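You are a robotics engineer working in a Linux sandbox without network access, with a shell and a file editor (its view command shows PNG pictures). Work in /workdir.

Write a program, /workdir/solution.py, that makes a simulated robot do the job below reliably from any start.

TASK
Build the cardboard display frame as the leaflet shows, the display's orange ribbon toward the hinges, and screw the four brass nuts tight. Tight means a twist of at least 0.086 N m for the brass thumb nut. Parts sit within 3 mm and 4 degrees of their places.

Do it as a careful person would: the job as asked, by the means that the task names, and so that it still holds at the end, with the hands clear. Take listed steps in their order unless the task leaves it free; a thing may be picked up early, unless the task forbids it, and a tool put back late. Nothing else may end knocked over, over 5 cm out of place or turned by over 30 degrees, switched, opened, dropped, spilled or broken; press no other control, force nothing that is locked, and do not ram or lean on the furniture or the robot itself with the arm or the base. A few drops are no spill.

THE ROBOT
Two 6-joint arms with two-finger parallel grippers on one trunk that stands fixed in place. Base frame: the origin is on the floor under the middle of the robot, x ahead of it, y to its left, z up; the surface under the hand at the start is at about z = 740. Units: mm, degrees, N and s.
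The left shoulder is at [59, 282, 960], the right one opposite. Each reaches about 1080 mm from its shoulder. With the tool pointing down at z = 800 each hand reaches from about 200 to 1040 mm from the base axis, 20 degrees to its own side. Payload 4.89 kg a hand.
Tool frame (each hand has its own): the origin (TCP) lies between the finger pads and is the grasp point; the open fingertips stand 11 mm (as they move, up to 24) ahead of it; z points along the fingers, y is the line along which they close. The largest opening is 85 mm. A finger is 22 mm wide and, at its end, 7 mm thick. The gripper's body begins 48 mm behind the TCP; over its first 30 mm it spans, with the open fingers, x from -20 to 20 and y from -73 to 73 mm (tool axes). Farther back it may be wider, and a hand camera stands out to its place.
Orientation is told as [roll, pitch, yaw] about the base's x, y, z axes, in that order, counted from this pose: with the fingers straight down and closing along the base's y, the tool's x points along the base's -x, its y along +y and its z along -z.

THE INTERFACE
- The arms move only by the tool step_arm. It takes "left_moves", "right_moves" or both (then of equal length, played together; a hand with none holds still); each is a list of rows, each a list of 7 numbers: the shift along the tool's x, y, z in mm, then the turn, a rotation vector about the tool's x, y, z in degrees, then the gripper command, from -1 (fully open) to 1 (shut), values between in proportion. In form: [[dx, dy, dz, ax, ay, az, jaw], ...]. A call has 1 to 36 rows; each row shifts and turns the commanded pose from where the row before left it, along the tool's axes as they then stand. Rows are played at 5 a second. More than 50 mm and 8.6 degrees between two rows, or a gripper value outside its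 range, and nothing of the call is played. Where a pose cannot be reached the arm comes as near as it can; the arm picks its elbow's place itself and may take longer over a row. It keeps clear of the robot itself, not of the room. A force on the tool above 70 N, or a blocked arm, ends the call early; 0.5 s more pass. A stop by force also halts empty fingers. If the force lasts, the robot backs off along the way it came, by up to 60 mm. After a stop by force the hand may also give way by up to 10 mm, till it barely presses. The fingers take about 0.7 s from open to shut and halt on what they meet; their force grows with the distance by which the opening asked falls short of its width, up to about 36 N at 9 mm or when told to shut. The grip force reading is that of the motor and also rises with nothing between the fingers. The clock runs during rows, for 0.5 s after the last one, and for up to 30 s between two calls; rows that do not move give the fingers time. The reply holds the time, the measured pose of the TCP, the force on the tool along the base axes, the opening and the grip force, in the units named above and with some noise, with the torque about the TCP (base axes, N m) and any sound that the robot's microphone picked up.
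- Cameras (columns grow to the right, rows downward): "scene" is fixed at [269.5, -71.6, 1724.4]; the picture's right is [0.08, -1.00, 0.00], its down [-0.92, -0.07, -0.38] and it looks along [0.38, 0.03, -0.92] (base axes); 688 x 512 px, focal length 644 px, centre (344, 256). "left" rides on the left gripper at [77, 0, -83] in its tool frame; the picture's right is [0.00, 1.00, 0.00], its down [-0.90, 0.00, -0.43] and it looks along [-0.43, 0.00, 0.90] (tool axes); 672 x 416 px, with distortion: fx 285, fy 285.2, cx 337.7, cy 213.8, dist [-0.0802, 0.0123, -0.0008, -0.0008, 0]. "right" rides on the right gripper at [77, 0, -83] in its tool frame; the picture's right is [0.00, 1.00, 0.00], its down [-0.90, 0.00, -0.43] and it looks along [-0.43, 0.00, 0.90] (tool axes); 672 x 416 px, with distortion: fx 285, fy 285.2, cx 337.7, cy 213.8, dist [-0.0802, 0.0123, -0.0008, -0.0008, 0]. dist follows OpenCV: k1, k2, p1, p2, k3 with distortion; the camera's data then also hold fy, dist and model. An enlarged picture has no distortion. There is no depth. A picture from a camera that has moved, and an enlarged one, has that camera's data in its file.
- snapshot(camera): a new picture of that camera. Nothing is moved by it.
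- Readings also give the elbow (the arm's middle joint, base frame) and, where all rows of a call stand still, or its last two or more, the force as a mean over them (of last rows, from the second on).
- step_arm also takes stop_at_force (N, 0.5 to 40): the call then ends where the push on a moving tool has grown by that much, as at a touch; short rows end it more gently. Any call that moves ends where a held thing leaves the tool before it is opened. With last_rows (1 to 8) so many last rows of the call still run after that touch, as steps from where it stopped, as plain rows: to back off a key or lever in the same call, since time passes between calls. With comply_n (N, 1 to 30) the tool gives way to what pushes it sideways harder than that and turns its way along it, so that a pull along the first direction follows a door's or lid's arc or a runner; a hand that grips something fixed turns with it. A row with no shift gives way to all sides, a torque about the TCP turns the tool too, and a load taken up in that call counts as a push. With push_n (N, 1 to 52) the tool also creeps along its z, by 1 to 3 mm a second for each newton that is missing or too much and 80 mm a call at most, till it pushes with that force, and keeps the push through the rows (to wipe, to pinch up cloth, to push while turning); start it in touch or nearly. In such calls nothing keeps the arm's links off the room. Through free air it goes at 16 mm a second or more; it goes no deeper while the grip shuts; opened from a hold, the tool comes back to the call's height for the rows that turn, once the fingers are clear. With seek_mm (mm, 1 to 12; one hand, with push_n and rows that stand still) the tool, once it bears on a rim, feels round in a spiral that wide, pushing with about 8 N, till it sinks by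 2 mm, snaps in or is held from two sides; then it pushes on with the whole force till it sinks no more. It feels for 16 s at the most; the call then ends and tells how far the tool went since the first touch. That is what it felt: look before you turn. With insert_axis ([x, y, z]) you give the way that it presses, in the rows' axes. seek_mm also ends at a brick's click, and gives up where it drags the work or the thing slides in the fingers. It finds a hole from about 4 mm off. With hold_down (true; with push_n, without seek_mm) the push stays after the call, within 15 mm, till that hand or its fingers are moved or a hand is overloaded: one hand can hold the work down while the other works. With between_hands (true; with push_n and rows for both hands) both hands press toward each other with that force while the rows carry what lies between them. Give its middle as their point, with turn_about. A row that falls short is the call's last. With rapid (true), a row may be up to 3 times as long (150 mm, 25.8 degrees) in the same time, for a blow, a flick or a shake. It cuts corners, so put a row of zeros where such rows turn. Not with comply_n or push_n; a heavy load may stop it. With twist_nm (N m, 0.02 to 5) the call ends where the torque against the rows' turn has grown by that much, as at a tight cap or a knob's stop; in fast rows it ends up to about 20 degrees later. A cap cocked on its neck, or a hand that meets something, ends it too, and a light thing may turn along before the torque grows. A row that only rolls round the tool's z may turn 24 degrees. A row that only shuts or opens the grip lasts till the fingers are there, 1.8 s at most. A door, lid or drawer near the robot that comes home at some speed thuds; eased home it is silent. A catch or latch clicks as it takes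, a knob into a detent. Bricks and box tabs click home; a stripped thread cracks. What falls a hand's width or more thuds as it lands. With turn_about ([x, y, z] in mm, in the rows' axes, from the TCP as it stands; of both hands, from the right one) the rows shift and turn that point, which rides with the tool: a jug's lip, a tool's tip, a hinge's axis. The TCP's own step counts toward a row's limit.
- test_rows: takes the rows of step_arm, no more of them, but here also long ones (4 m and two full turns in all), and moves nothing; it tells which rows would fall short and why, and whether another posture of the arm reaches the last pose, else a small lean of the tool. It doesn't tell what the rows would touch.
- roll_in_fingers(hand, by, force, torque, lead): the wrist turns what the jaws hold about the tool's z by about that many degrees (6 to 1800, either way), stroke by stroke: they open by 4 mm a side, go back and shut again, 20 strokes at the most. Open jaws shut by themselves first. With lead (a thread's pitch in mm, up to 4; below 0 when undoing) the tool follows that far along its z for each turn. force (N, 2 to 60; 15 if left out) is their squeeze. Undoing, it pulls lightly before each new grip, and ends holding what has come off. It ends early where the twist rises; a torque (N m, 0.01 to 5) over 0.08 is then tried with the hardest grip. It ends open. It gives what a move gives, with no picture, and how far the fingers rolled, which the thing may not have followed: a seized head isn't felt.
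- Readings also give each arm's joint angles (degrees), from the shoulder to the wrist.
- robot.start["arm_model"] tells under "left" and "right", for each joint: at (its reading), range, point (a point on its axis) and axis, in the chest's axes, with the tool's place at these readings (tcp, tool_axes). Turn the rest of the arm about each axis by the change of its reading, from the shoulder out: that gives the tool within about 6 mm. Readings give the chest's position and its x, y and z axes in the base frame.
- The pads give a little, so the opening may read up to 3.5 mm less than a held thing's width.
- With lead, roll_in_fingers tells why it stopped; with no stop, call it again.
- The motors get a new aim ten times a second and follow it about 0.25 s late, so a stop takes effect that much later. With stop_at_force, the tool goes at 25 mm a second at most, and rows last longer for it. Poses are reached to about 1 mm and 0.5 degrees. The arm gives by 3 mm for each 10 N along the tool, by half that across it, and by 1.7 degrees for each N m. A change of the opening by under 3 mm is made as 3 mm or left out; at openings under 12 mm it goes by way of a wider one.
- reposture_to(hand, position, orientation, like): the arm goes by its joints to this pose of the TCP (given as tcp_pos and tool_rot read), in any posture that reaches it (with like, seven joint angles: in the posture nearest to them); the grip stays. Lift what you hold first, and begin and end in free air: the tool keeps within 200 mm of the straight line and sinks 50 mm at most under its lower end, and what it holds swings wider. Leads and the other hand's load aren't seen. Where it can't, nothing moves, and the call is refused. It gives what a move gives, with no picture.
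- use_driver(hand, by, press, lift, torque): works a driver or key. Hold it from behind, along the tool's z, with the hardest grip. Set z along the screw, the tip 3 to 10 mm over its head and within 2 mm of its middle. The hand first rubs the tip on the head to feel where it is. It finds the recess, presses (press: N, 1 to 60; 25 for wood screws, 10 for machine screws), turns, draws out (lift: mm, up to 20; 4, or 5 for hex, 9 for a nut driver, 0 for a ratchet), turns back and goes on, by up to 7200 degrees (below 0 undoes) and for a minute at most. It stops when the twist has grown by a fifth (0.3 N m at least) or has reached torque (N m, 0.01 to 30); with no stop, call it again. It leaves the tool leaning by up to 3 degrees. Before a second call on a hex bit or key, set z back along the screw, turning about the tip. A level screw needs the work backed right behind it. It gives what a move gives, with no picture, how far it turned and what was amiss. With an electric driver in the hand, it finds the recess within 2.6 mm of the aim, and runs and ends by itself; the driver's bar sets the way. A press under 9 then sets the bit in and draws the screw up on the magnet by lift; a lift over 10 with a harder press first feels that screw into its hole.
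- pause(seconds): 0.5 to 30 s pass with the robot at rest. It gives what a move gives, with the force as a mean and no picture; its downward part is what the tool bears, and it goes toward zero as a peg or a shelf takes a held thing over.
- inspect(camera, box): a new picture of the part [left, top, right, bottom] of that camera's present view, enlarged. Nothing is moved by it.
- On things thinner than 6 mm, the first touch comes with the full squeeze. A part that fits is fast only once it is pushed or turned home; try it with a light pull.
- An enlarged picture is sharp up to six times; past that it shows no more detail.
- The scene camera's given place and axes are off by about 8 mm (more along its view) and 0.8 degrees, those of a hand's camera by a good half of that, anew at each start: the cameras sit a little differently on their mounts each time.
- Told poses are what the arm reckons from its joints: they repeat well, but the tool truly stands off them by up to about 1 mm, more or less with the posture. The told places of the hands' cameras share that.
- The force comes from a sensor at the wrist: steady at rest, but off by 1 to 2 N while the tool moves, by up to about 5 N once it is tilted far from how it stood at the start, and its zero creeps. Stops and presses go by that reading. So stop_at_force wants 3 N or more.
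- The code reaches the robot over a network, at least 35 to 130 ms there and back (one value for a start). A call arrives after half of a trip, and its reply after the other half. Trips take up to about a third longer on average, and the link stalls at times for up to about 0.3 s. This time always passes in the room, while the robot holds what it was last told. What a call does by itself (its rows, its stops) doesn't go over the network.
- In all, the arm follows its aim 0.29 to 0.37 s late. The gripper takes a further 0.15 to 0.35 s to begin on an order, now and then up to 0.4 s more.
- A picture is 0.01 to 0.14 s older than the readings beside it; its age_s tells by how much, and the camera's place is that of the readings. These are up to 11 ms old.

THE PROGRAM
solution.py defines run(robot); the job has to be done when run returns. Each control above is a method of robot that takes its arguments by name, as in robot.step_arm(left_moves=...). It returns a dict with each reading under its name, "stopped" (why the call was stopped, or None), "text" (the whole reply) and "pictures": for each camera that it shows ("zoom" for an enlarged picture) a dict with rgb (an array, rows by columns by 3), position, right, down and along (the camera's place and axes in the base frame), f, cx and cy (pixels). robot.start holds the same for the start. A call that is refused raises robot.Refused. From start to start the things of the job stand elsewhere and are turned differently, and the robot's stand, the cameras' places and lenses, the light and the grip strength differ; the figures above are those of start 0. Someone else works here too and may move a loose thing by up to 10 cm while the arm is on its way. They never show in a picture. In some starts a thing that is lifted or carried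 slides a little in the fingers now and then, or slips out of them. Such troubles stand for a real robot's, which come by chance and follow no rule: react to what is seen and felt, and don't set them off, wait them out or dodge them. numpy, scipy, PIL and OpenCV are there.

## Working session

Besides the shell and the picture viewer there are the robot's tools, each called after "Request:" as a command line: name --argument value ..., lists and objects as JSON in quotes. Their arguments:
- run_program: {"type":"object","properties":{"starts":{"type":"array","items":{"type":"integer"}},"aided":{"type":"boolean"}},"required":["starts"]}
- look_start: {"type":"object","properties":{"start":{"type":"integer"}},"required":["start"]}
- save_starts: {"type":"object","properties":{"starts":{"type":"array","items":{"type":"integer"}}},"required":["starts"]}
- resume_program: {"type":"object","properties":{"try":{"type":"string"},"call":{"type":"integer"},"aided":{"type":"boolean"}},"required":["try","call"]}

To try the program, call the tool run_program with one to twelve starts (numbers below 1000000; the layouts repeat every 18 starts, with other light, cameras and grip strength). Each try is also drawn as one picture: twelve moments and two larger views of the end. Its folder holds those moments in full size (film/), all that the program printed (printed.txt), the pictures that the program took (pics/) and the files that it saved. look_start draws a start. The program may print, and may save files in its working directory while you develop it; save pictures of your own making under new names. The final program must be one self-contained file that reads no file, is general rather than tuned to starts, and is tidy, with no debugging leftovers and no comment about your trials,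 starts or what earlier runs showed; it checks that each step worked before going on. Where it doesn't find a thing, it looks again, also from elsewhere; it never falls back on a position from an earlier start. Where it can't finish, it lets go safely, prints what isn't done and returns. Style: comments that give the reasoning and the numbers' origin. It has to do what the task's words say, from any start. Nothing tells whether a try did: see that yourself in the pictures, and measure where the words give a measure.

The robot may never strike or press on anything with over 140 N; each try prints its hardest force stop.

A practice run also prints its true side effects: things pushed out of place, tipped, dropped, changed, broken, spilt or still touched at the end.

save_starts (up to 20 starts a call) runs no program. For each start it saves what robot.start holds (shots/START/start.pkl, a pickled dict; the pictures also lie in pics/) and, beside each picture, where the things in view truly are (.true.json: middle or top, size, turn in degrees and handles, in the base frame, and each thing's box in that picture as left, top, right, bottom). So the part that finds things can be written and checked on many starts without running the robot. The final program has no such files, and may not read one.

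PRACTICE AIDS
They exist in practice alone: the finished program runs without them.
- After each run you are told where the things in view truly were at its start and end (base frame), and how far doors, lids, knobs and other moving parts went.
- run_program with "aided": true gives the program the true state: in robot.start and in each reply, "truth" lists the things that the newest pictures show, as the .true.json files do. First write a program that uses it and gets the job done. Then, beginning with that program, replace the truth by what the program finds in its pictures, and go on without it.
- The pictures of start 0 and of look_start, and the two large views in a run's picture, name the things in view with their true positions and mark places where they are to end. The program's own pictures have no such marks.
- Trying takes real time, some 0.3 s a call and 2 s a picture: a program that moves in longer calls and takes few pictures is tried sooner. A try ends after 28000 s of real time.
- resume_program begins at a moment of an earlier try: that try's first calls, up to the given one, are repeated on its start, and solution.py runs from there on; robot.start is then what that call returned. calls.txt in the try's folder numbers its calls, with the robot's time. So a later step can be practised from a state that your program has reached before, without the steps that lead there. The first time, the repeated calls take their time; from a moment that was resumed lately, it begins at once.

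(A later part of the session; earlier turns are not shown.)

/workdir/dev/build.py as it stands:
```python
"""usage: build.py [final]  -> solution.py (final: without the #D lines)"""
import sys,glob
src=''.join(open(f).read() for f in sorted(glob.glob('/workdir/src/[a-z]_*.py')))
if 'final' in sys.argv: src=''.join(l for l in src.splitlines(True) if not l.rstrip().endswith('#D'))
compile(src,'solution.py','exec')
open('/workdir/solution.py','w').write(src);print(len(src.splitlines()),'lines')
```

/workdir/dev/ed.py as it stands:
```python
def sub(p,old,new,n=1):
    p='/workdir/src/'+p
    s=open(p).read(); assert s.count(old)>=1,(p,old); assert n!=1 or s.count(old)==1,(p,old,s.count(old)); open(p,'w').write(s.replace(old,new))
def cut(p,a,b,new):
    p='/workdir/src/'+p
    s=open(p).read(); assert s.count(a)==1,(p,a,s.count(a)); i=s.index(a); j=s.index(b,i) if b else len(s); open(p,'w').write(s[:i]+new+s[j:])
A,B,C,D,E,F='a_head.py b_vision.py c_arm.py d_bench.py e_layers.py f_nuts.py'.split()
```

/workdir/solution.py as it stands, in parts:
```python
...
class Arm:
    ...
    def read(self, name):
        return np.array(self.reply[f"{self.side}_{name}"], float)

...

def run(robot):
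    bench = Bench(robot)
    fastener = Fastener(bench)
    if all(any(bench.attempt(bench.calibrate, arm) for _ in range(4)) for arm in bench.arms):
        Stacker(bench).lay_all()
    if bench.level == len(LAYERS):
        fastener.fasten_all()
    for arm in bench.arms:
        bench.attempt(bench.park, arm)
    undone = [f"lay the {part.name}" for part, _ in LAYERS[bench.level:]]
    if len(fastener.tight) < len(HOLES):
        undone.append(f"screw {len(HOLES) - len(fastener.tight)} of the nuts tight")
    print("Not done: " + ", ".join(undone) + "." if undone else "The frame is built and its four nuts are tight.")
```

```bash
cd /workdir; grep -v "#D" src/b_vision.py
```

```text
# ---------------------------------------------------------------- pictures

def yellowness(rgb):
    """About 0.2 on the table, 0.6 on wood, up to 0.9 on card, from 1.0 on brass."""
    r, g, b = np.moveaxis(np.maximum(rgb, 0.0) + 2.0, -1, 0)
    return np.minimum(0.5 * np.log(r * g / b ** 2), 1.4)


def colour_gains(picture):
    """Gains that undo a camera's colour cast. Wood, card and floor are all warmer than the grey table,
    so it makes up the cool end of a wide picture. It is set to its mean tint in the room's light."""
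    pixels = cv2.blur(np.asarray(picture["rgb"], np.float32), (5, 5))[::4, ::4].reshape(-1, 3)
    pixels = pixels[(pixels.min(1) > 0.5 * np.median(pixels)) & (pixels.max(1) < 245.0)]
    tints = pixels / pixels[:, :1]
    table = tints[np.argsort(-tints[:, 2])[len(tints) // 10:3 * len(tints) // 10]]
    return np.array([1.0, 0.935, 0.855], np.float32) / np.median(table, axis=0)


class View:
    """An enlarged picture: a plain pinhole view with its camera's pose."""

    def __init__(self, picture, gains=1.0, correction=np.eye(4)):
        self.rgb = cv2.GaussianBlur(np.minimum(np.asarray(picture["rgb"], np.float32) * gains, 255.0), (0, 0), 0.7)
        axes = np.array([picture["right"], picture["down"], picture["along"]], float).T
        self.told = pose(picture["position"], Rotation.from_matrix(axes).as_matrix())
        self.camera = self.told @ correction
        self.f = picture["f"]
        # The given centre counts from the pixels' corner, array indices from their middle.
        self.centre = np.array([picture["cx"], picture["cy"]]) - 0.5
        # On a log scale an edge is as strong in shade as in light.
        self.log = np.log(self.rgb + 12.0)

    @property
    def eye(self):
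        return self.camera[:3, 3]

    @cached_property
    def nut_cues(self):
        """Yellowness, which falls at a nut's contour, and brightness, which falls at its bore.
        Where brass mirrors the lamp it burns out to white, so what outshines the table counts as yellow."""
        light = self.rgb[..., :2].min(-1)
        glare = np.clip((light - max(195.0, np.percentile(light, 80) + 15.0)) / 35.0, 0.0, 1.0)
        yellow = np.minimum(yellowness(self.rgb) + 1.2 * glare, 1.4)
        return cv2.GaussianBlur(np.dstack([yellow, self.log[..., :2].mean(-1)]).astype(np.float32), (0, 0), 1.0)

    def project(self, points, camera=None):
        camera = self.camera if camera is None else camera
        q = (np.asarray(points, float) - camera[:3, 3]) @ camera[:3, :3]
        return self.centre + self.f * q[..., :2] / np.maximum(q[..., 2:], 1.0)

    def holds(self, pixels, margin=1.0):
        size = np.array(self.rgb.shape[1::-1])
        return np.all((pixels >= margin) & (pixels <= size - 1 - margin), axis=-1)

    def shows(self, points):
        return self.holds(self.project(points), 3.0)

    @staticmethod
    def sample(image, pixels):
        grid = np.asarray(pixels, np.float32).reshape(len(pixels), -1, 2)
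        values = cv2.remap(image, grid[..., 0], grid[..., 1], cv2.INTER_LINEAR, borderMode=cv2.BORDER_REPLICATE)
        return values.reshape(np.shape(pixels)[:-1] + image.shape[2:])


class Plan:
    """A level square around a point as the views show it from straight above, on a regular grid."""

    def __init__(self, views, middle, half, cell):
        self.views, self.cell = views, cell
        steps = np.arange(-half, half + cell / 2, cell)
        self.points = middle + np.stack(np.meshgrid(steps, steps, [0.0], indexing="ij"), -1)[:, :, 0]
        self.seen = np.zeros(self.points.shape[:2], bool)
        self.rgb = np.zeros(self.seen.shape + (3,), np.float32)
        self.slopes = np.zeros(self.seen.shape + (2, 3), np.float32)
        for view in views:
            pixels = view.project(self.points)
            fresh = view.holds(pixels, 3) & ~self.seen
            if not fresh.any():
                continue
            # Each view is smoothed to the grid and differenced alone, so seams make no edges.
            size = view.f * cell / np.linalg.norm(self.points[fresh].mean(0) - view.eye)
            rgb = view.sample(cv2.GaussianBlur(view.rgb, (0, 0), max(0.3, 0.4 * size)), pixels)
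            self.slopes[fresh] = np.stack(np.gradient(np.log(rgb + 12.0), axis=(0, 1)), -2)[fresh]
            self.rgb[fresh] = rgb[fresh]
            self.seen |= fresh

    @cached_property
    def directions(self):
        """Edge directions as complex numbers of twice the angle, of length 1 on any clear edge.
        A slope of under 3.5 % a cell is mostly grain."""
        field = ((self.slopes[..., 0, :] + 1j * self.slopes[..., 1, :]) ** 2).mean(-1)
        return ndimage.gaussian_filter(field / (np.abs(field) + 0.035 ** 2), 0.7).astype(np.complex64)

    def ring(self, inner, outer):
        """Weights of a mean over a ring, and the offsets that they belong to as complex numbers."""
        count = int(outer / self.cell)
        x, y = self.cell * np.mgrid[-count:count + 1, -count:count + 1]
        weights = (np.hypot(x, y) >= inner) & (np.hypot(x, y) <= outer)
        return weights / weights.sum(), x + 1j * y

    def ring_mean(self, image, inner, outer):
        return cv2.filter2D(image, -1, self.ring(inner, outer)[0])

    def roundness(self, radius):
        """Near 1 at the middle of a circular edge of that radius."""
        weights, offsets = self.ring(radius - 0.9, radius + 0.9)
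        stencil = weights * np.exp(2j * np.angle(offsets))
        return sum(cv2.filter2D(part(self.directions).copy(), -1, part(stencil).copy()) for part in (np.real, np.imag))

    def clutter(self):
        """Where the plan shows anything but the bare table, whose colour is the commonest one.
        A shadow keeps that tint within 11 %, takes half of the light (0.7) at most, and has soft edges."""
        log = np.log(self.rgb + 12.0)
        odd = log - np.median(log[self.seen], axis=0)
        shade = odd.mean(-1, keepdims=True)
        edges = np.sqrt((self.slopes ** 2).sum(-2).mean(-1)) / self.cell
        return ~self.seen | (np.abs(odd - shade).max(-1) > 0.11) | (np.abs(shade[..., 0]) > 0.7) | (edges > 0.07)

    def peaks(self, score, least):
        """Indices of the local best scores, 7 mm or more apart, best first."""
        tops = np.argwhere((score == ndimage.maximum_filter(score, int(14 / self.cell))) & (score > least))
        return sorted(map(tuple, tops), key=lambda index: -score[index])


# ---------------------------------------------------------------- fitting shapes to edges

# Found edges: their points in the shape's frame, their pixels, the picture's normals there in mm
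# per pixel, and the number that could have been found.
Edges = namedtuple("Edges", "points pixels normals possible")


class Sections:
    """Short picture lines across a shape's edges. Each row of the shape holds an edge point,
    the direction from which the line comes, and the direction of the edge."""

    def __init__(self, view, rows, frame, reach):
        self.view, self.points = view, rows[:, 0]
        self.at = view.project(carry(frame, self.points))
        self.along = view.project(carry(frame, self.points + 0.3 * rows[:, 2])) - self.at
        out = view.project(carry(frame, self.points - rows[:, 1])) - self.at
        normal = unit(self.along[:, ::-1] * [1, -1] + 1e-9)
        scale = (out * normal).sum(1)
        self.normal, self.scale = normal * np.sign(scale)[:, None], np.abs(scale) + 1e-6
        half = np.clip(reach * self.scale, 2.5, 60.0)
        self.steps = np.arange(-np.ceil(half.max()) - 2, np.ceil(half.max()) + 2.1, 0.5)
        self.lines = self.at[:, None] + self.steps[:, None] * self.normal[:, None]
        self.usable = (np.abs(self.steps) <= half[:, None]) & view.holds(self.lines, 3)

    def profiles(self, image):
        return sum(self.view.sample(image, self.lines + k * self.along[:, None]) for k in (-1, 0, 1)) / 3

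    def edges(self, found, index, slope):
        """The edges at the crest of the slope next to each index, to a fraction of a pixel."""
        rows = np.flatnonzero(found)
        nearby = np.clip(index[rows, None] + np.arange(-2, 3), 1, len(self.steps) - 2)
        index = nearby[np.arange(len(rows)), slope[rows[:, None], nearby].argmax(1)]
        left, middle, right = (slope[rows, index + k] for k in (-1, 0, 1))
        offset = self.steps[index] + np.clip(0.25 * (left - right) / np.minimum(left - 2 * middle + right, -1e-6), -0.3, 0.3)
        return Edges(self.points[rows], self.at[rows] + offset[:, None] * self.normal[rows],
                     self.normal[rows] / self.scale[rows, None], self.view.holds(self.at, 3).sum())


def has_colour(rgb, colour):
    """Loose tests on colour ratios, which hold under any of the room's lights."""
    r, g, b = np.moveaxis(np.maximum(rgb, 0.0) + 6.0, -1, 0)
    # In bright light red is clipped first; on these warm colours it is to green as green is to blue.
    r = np.where(r > 250.0, np.maximum(r, g * g / b), r)
    tests = {"brown": (r > 1.2 * g) & (g > 1.15 * b) & (r > 1.65 * b) & (r > 35),
             "orange": (r > 1.45 * g) & (r > 2.3 * b) & (r > 55),
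             "green": (g > 1.05 * r) & (g > 1.3 * b),
             "white": (r < 1.65 * b) & (g < 1.1 * r) & (g > 0.95 * b) & (g > 60),
             "grey": (r < 1.9 * b),
             "black": (r < 1.9 * b) & (g < 75)}
    return np.select([np.asarray(colour) == name for name in tests], list(tests.values()), True)


def first_steps(sections, colour):
    """The first clear step that leaves the colour: a top face's own border, not its side wall's."""
    profile = sections.profiles(sections.view.rgb)
    slope = 2 * np.sqrt((np.gradient(np.log(profile + 12.0), axis=1) ** 2).mean(-1))
    peak = (slope >= np.roll(slope, 1, 1)) & (slope > np.roll(slope, -1, 1)) & sections.usable
    peak &= has_colour(np.roll(profile, 4, axis=1), colour)
    # Clear means above the grain, 3 % a pixel, and a third of the line's strongest step at least.
    peak &= (slope > 0.028) & (slope > 0.35 * (slope * peak).max(1, keepdims=True))
    # The log scale draws a blurred edge toward its dark side; plain brightness tells its place.
    return sections.edges(peak.any(1), peak.argmax(1), np.sqrt((np.gradient(profile, axis=1) ** 2).mean(-1)))


def edge_misfit(view, frame, edges, camera=None):
    return ((view.project(carry(frame, edges.points), camera) - edges.pixels) * edges.normals).sum(1)


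def solve(misfit, softness, prior, rounds=4):
    """Gauss-Newton from zero. misfit gives measurements, of which stray ones count for little
    (Cauchy weights), and conditions that always count."""
    x = np.zeros(len(prior))
    for _ in range(rounds):
        measured, wanted = misfit(x)
        residual = np.concatenate([measured, wanted])
        weight = np.concatenate([1 / (1 + (measured / softness) ** 2), np.ones(len(wanted))])
        jacobian = np.stack([(np.concatenate(misfit(x + 0.01 * step)) - residual) / 0.01 for step in np.eye(len(x))], 1)
        normal = jacobian.T @ (jacobian * weight[:, None]) + np.diag(prior + 1e-4)
        x = x - np.linalg.solve(normal, jacobian.T @ (weight * residual) + prior * x)
    return x


def lies_level(frame):
    """A condition for a fit: a degree of tilt counts as much as 8 mm on one edge point."""
    return 8.0 * np.degrees(frame[:2, 2])


def keeps_plane(reference):
    """Conditions for a fit: the shape stays level, at this height."""
    def conditions(frame):
        return np.append(lies_level(frame), 10.0 * (frame[2, 3] - reference[2, 3]))
    return conditions


def fit(views, shape, frame, reaches=None, conditions=None):
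    """Draws the shape's pose onto its edges, sought within ever shorter reaches (mm).
    Gives the pose and the share of the edges in view that agree with it."""
    for reach in reaches or shape.reaches:
        found = [shape.edges(view, frame, reach) for view in views]
        if sum(len(edges.points) for edges in found) < 15:
            return frame, 0.0

        def misfit(x, start=frame, found=found):
            moved = start @ nudge(x)
            measured = np.concatenate([edge_misfit(view, moved, edges) for view, edges in zip(views, found)])
            return measured, conditions(moved) if conditions else np.zeros(0)

        frame = frame @ nudge(solve(misfit, max(0.15 * reach, shape.roughness), reach * shape.caution))
    # An edge agrees if it lies within the shape's roughness, a tenth of a mm and 0.4 of a pixel.
    agreed = sum((np.abs(edge_misfit(view, frame, edges)) < shape.roughness + 0.1 + 0.4 * np.linalg.norm(edges.normals, axis=1)).sum()
                 for view, edges in zip(views, found))
    return frame, agreed / max(sum(edges.possible for edges in found), shape.least_edges)


# ---------------------------------------------------------------- the flat parts

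# The studs' places in the plate's frame, which the sheets' holes share, and their height over the plate.
HOLES = np.array([[68.0, 31.0, 0.0], [68.0, -31.0, 0.0], [-68.0, -31.0, 0.0], [-68.0, 31.0, 0.0]])
STUD_TOP = 26.0


def rectangle_edges(half_x, half_y, face_inside, centre=(0.0, 0.0), spacing=3.0):
    """Edge rows for an outline or a window. They keep 2.5 mm off the corners, where two edges mix."""
    rows = []
    for axis, sign in itertools.product((0, 1), (-1, 1)):
        half = (half_x, half_y)
        reach = half[1 - axis] - 2.5
        for along in np.linspace(-reach, reach, int(2 * reach / spacing) + 1):
            point, inward = np.array([*centre, 0.0]), np.zeros(3)
            point[axis] += sign * half[axis]
            point[1 - axis] += along
            inward[axis] = -sign if face_inside else sign
            rows.append([point, inward, np.cross(UP, inward)])
    return np.array(rows)


def circle_edges(centre, radius, count, face_inside):
    out = heading(np.arange(count) * 360.0 / count)
    return np.stack([centre + radius * out, -out if face_inside else out, np.cross(UP, out)], 1)


def grid_points(xs, ys):
    return np.array([[x, y, 0.0] for x in xs for y in ys])


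class Part:
    """A flat part. Its frame lies in the middle of its top face, x along its length.

    groups are edge rows with their face's colour and the range of reaches that they are good for;
    faces are points with the colour that they show.
    """

    reaches = (6.0, 4.0, 2.0, 1.2, 0.8)
    # Height and tilt are held back while the edges are still uncertain.
    caution = 0.02 * np.array([0, 0, 1, 1, 1, 0])

    def __init__(self, name, half, thickness, groups, faces, period=180.0, least_share=0.6, roughness=0.12):
        self.name, self.half, self.thickness, self.faces = name, np.array(half), thickness, faces
        self.period, self.least_share, self.roughness = period, least_share, roughness
        self.rows = np.concatenate([rows for rows, _, _ in groups])
        self.colour = np.concatenate([[colour] * len(rows) for rows, colour, _ in groups])
        self.ranges = np.concatenate([[span] * len(rows) for rows, _, span in groups])
        self.corners = grid_points((-half[0], half[0]), (-half[1], half[1]))
        self.least_edges = 0.6 * (self.ranges[:, 0] == 0).sum()

    def edges(self, view, frame, reach):
        good = (self.ranges[:, 0] <= reach) & (reach <= self.ranges[:, 1])
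        return first_steps(Sections(view, self.rows[good], frame, reach), self.colour[good, None])

    def face_share(self, views, frame):
        """How much of its least fitting face shows the right colour."""
        shares = [1.0]
        for points, colour in self.faces:
            pixels = [view.project(carry(frame, points)) for view in views]
            right = [view.holds(at) & has_colour(view.sample(view.rgb, at), colour) for view, at in zip(views, pixels)]
            shares.append(np.any(right, axis=0).mean())
        return min(shares)

    def shows_green(self, view, frame):
        """Whether the bezel's green shows just inside the part's edges, as when it lies on them."""
        pixels = view.project(carry(frame, self.rows[:, 0] + 2.0 * self.rows[:, 1]))
        return (view.holds(pixels) & has_colour(view.sample(view.rgb, pixels), "green")).sum() >= 3

    def matches(self, plan, count):
        """The poses at which the outline best meets the plan's edge directions. All sheets have the
        same outline, so the faces' colours have a say in the order."""
        size = plan.seen.shape[0]
        shape = [fft.next_fast_len(size + int(self.half[0] / plan.cell))] * 2
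        field = fft.fft2(plan.directions, shape)
        points, normals = (self.rows[self.ranges[:, 1] > 3, k] @ [1, 1j, 0] for k in (0, 1))
        best, best_yaw = np.full((size, size), -1.0, np.float32), np.zeros((size, size))
        for yaw in np.arange(0.0, self.period, 3.0):
            spin = np.exp(1j * np.radians(yaw))
            cells = points * spin / plan.cell
            stencil = np.zeros(shape, np.complex64)
            np.add.at(stencil, (np.rint(cells.real).astype(int), np.rint(cells.imag).astype(int)), (normals * spin) ** 2)
            score = fft.ifft2(field * np.conj(fft.fft2(stencil))).real[:size, :size] / len(points)
            best_yaw[score > best] = yaw
            best = np.maximum(best, score)
        found = [(best[index], flat_pose(plan.points[index], best_yaw[index])) for index in plan.peaks(best, 0.15)[:5 * count]]
        found.sort(key=lambda match: -match[0] * (0.5 + self.face_share(plan.views, match[1])))
        return [frame for _, frame in found[:count]]

    def confirm(self, views, guess, reaches=None, conditions=None):
        """The part's pose near the guess and the share of its edges, which is 0 if it is not there.
        Glare can bleach a face, so the more edges agree, the less is asked of the colours."""
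        views = [view for view in views if view.shows(carry(guess, self.rows[:, 0])).any()]
        frame, share = fit(views, self, guess, reaches, conditions)
        return frame, share * (share > self.least_share and share + 0.4 * self.face_share(views, frame) > 0.84)

    def follow(self, view, frame, reaches=None):
        """The new pose of a part that was just seen there, or None. Its long edges alone, which
        also fit a part that has slid lengthwise, make up a third of all."""
        frame, share = fit([view], self, frame, reaches)
        return frame if share > 0.45 else None

    def search(self, views, plan, count=6):
        """All such parts in the plan, the clearest first."""
        found = []
        for frame, share in sorted((self.confirm(views, guess) for guess in self.matches(plan, count)), key=lambda result: -result[1]):
            if share and all(level_gap(frame, other) > 30.0 for other in found):
                found.append(frame)
        return found

    def sight(self, view, guess, radius):
        """Yields the parts of this kind that one view shows near the guess, level or aslant.
        The heights span table to rest; the slants are those of a sheet with one side on the studs."""
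        for height in (0.0, 14.0, -12.0):
            plan = Plan([view], guess[:3, 3] + height * UP, radius + 85.0, 1.5)
            for match, slant in itertools.product(self.matches(plan, 3), ((0, 0), (0, 10), (0, -10), (16, 0), (-16, 0))):
                frame, share = self.confirm([view], match @ nudge([0, 0, 0, *slant, 0]), (8.0, 6.0) + self.reaches)
                if share and level_gap(frame, guess) < radius:
                    yield frame


def sheet(name, colour, window):
    """A sheet 154 by 78 by 3.6 mm, with holes of 5.5 mm and a window of this half size. The long
    outer edges carry a 1 mm strip of flutes, so they serve the rough fit alone."""
    outline = rectangle_edges(77.0, 40.0, True)
    ends = outline[:, 1, 0] != 0
    holes = np.concatenate([circle_edges(hole, 2.75, 16, False) for hole in HOLES])
    bars = np.concatenate([grid_points(np.linspace(-55, 55, 8), (-32, 32)), grid_points((-69, 69), (-16, 0, 16))])
    return Part(name, (77.0, 39.0), 3.6,
                [(outline[ends], colour, (0, 9)), (outline[~ends], colour, (3, 9)),
                 (rectangle_edges(*window, False), colour, (0, 9)), (holes, colour, (0, 2))], [(bars, colour)])


def display_edges():
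    """The screen's outline, and the ribbon's, which lies on the +y side and hides the screen's edge there."""
    screen = rectangle_edges(57.0, 20.0, True, centre=(0.0, -1.0), spacing=2.0)
    screen = screen[(screen[:, 0, 1] < 0) | (np.abs(screen[:, 0, 0]) > 25.0)]
    ribbon = rectangle_edges(22.1, 5.2, True, centre=(0.0, 18.9), spacing=2.0)
    # Glare turns the black screen to any grey.
    return [(screen, "grey", (0, 9)), (ribbon, "brown", (0, 4))]


SPACER = sheet("brown spacer", "brown", (50.0, 18.0))
FRAME = sheet("white frame", "white", (61.2, 25.2))
BEZEL = sheet("green bezel", "green", (55.0, 19.5))
PLATE = Part("back plate", (77.0, 40.0), 6.0, [(rectangle_edges(77.0, 40.0, True, spacing=2.0), "brown", (0, 9))],
             [(grid_points(np.linspace(-42, 42, 6), np.linspace(-14, 14, 5)), "brown")])
# The layers have half a mm of play, so the outline of the whole stack is that much rougher.
STACK = Part("stack", (77.0, 39.5), None, [(rectangle_edges(77.0, 39.5, True, spacing=2.0), "any", (0, 9))], [],
             least_share=0.45, roughness=0.5)
DISPLAY = Part("display", (60.0, 24.0), 14.0, display_edges(),
               [(grid_points(np.linspace(-16, 16, 5), (17, 21)), "orange"),
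                (grid_points(np.linspace(-48, 48, 7), (-14, -4, 6)), "black")], period=360.0, least_share=0.45)


class Studs:
    """The round tips of studs, 5 mm across, in the plate's frame."""

    reaches = (2.2, 1.5, 1.0, 0.6, 0.4)
    roughness = 0.08
    caution = Part.caution
    # An empty hole's rim and shade pass for up to a third of a tip's edges.
    least_share = 0.45

    def __init__(self, places):
        self.tips = places + STUD_TOP * UP
        self.least_edges = 20 * len(places)

    def edges(self, view, frame, reach):
        eye, rows = carry(inverse(frame), view.eye), []
        for centre in self.tips - 2.5 * UP:
            sight = unit(centre - eye)
            up = unit(UP - sight[2] * sight)
            side = np.cross(sight, up)
            for angle in np.radians(np.linspace(-90, 90, 19)):
                out = np.cos(angle) * up + np.sin(angle) * side
                rows.append([centre + 2.5 * out, out, np.cross(sight, out)])
            rows += [[centre - depth * UP + 2.5 * out, out, up] for depth in (0.8, 1.6, 2.4) for out in (-side, side)]
        return first_steps(Sections(view, np.array(rows), frame, reach), "any")


class Assembly:
    """Shapes, each with its height over the plate, that are fitted as one."""

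    reaches = (2.2, 1.5, 1.0, 0.6)
    roughness, caution = 0.12, Part.caution
    least_edges = 120

    def __init__(self, members):
        self.members = members

    def edges(self, view, frame, reach):
        found = []
        for shape, height in self.members:
            edges = shape.edges(view, frame @ pose(height * UP), reach)
            found.append(edges._replace(points=edges.points + height * UP))
        *arrays, possible = zip(*found)
        return Edges(*map(np.concatenate, arrays), sum(possible))


def hinge_contrast(views, plate):
    """How much more edge there is where the hinges belong (two 32 mm leaves on the +y side)
    than beside them, as a ratio."""
    def edge_strength(xs):
        points = carry(plate, grid_points(xs, np.arange(44.0, 56.0, 0.5)) - 3.0 * UP)
        view = max(views, key=lambda view: view.shows(points).sum())
        across = view.sample(view.log, view.project(points)).reshape(len(xs), -1, 3)
        return np.median(np.abs(np.diff(across, axis=1)).sum((1, 2)))

    leaves = min(edge_strength(sign * np.arange(23.0, 50.0, 2.0)) for sign in (-1, 1))
    return leaves / (edge_strength(np.arange(-14.0, 15.0, 2.0)) + 0.3)


# ---------------------------------------------------------------- the nuts

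NUT_RADIUS = 8.0
NUT_PITCH = 0.8
NUT_TOP, NUT_BOTTOM = 4.5, -7.5


class Nut:
    """A knurl 16 mm across and 9 mm high on a collar 10.6 mm across and 3 mm high. Its frame lies
    in the knurl's middle, z away from the collar."""

    name = "nut"
    reaches = (2.5, 1.5, 1.0, 0.7)
    roughness = 0.25
    caution = np.array([0, 0, 0, 0.002, 0.002, 10.0])
    least_edges = 50
    # Radius of the side, radius of the chamfered rims, lower and upper end.
    bodies = ((7.95, 7.6, -4.4, 4.4), (5.3, 5.2, NUT_BOTTOM, -4.5))

    @staticmethod
    def contour(eye, side, rim, low, high):
        """Of a cylinder: its rims where just one of face and side is in view, and two side lines."""
        rows = []
        for z, face_seen in ((low, eye[2] < low), (high, eye[2] > high)):
            circle = circle_edges(z * UP, rim, 48, True)
            rows += list(circle[(-circle[:, 1] @ eye > rim) != face_seen])
        distance = np.hypot(eye[0], eye[1])
        if distance > 2 * side:
            for out in heading(np.degrees(np.arctan2(eye[1], eye[0]) + np.array([-1, 1]) * np.arccos(side / distance))):
                rows += [[side * out + z * UP, -out, UP] for z in np.arange(low + 1.2, high - 1.0, 1.5)]
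        return np.array(rows)

    def edges(self, view, frame, reach):
        eye = carry(inverse(frame), view.eye)
        contours = [self.contour(eye, *body) for body in self.bodies]
        pixels = [view.project(carry(frame, rows[:, 0])).astype(np.float32) for rows in contours]
        hulls = [cv2.convexHull(at) for at in pixels]
        rows = np.concatenate([rows[[cv2.pointPolygonTest(hull, point.tolist(), False) < 0 for point in at]]
                               for rows, at, hull in zip(contours, pixels, hulls[::-1])])
        outer = len(rows)
        if abs(unit(eye)[2]) > 0.3:
            # On the collar's side the bore begins 0.7 mm down, under a countersink.
            bore = circle_edges(UP * (NUT_TOP if eye[2] > 0 else NUT_BOTTOM + 0.7), 2.85, 32, False)
            rows = np.concatenate([rows, bore])
        sections = Sections(view, rows, frame, reach)
        cues = sections.profiles(view.nut_cues)
        fall = -np.gradient(np.concatenate([cues[:outer, :, 0], cues[outer:, :, 1]]), axis=1) * sections.usable
        return sections.edges(fall.max(1) > 0.012, fall.argmax(1), fall)

    @staticmethod
    def spots(plan):
        """Places that may be nuts. First come bright rings around a darker bore, which show even where
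        glare bleaches a whole top; then brass patches of that size, their highlights filled in, with
        no brass around them."""
        top, bore = (plan.ring_mean(plan.rgb.mean(-1), *radii) for radii in ((4.0, 6.5), (0.0, 2.0)))
        ring = plan.roundness(7.7) * (bore < 0.8 * top) * (top > 150.0)
        yellow = ndimage.grey_closing(yellowness(plan.rgb), int(5.0 / plan.cell))
        brass = np.clip((yellow - 0.75) / 0.25, 0.0, 1.0)
        patch = ndimage.gaussian_filter(plan.ring_mean(brass, 0.0, 7.5) - 2.0 * plan.ring_mean(brass, 13.0, 17.0), 2.0 / plan.cell)
        return [plan.points[index] for index in plan.peaks(np.maximum(patch, ring + (ring > 0.55)), 0.45)]

    def find_pose(self, views, middle):
        """Tries each way a nut can lie: upright, upside down, on its side, on collar and knurl.
        The middle of a brass patch may be 4 mm from the knurl's, hence the long first reaches."""
        rests = [(0, 0), (180, 0)] + list(itertools.product((49, 90), range(0, 360, 20)))
        fits = []
        for tilt, azimuth in rests:
            fits.append(fit(views, self, pose(middle, turn(tilt * heading(azimuth))), (5.0, 4.0, 3.5) + self.reaches))
            if len(fits) >= 2 and max(share for _, share in fits) > 0.85:
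                break
        return max(fits, key=lambda result: result[1])


NUT = Nut()


def crossing(eyes, points):
    """The point nearest to the rays from the eyes through the points, and how far they miss it."""
    across = [np.eye(3) - np.outer(ray, ray) for ray in unit(np.array(points) - eyes)]
    point = np.linalg.solve(sum(across) + 1e-6 * np.eye(3), sum(a @ eye for a, eye in zip(across, eyes)) + 1e-6 * np.array(points[0]))
    return point, max(np.linalg.norm(a @ (point - eye)) for a, eye in zip(across, eyes))
```

```bash
cd /workdir; cat > /tmp/e3.py <<'EOF'
exec(open('/workdir/dev/ed.py').read())
sub(F,'''def run(robot):
''','''def run(robot):
    """Calibrates both hand cameras, lays the layers, fastens the nuts and takes the hands away."""
''')
EOF
python /tmp/e3.py; python dev/build.py final; tail -22 solution.py; cp solution.py dev/final_v2.py; md5sum solution.py
```

```text
1903 lines
        """From the last joint's middle, with the hardest grip. Tells whether the torque was felt."""
        arm.move(pose(arm.aim[:3, 3], tool_axes(arm.bearing(arm.aim[:3, 3]) + 60.0)))
        stopped = arm.call("roll_in_fingers", hand=arm.side, by=turn_by, force=36.0, torque=torque, lead=NUT_PITCH)
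        arm.aim = arm.tool
        arm.grip(NUT_OPENING)
        return "torque asked" in (stopped or "")


def run(robot):
    """Calibrates both hand cameras, lays the layers, fastens the nuts and takes the hands away."""
    bench = Bench(robot)
    fastener = Fastener(bench)
    if all(any(bench.attempt(bench.calibrate, arm) for _ in range(4)) for arm in bench.arms):
        Stacker(bench).lay_all()
    if bench.level == len(LAYERS):
        fastener.fasten_all()
    for arm in bench.arms:
        bench.attempt(bench.park, arm)
    undone = [f"lay the {part.name}" for part, _ in LAYERS[bench.level:]]
    if len(fastener.tight) < len(HOLES):
        undone.append(f"screw {len(HOLES) - len(fastener.tight)} of the nuts tight")
    print("Not done: " + ", ".join(undone) + "." if undone else "The frame is built and its four nuts are tight.")
622c25fb9455f3ec1d062ffe9057aeed  solution.py
```

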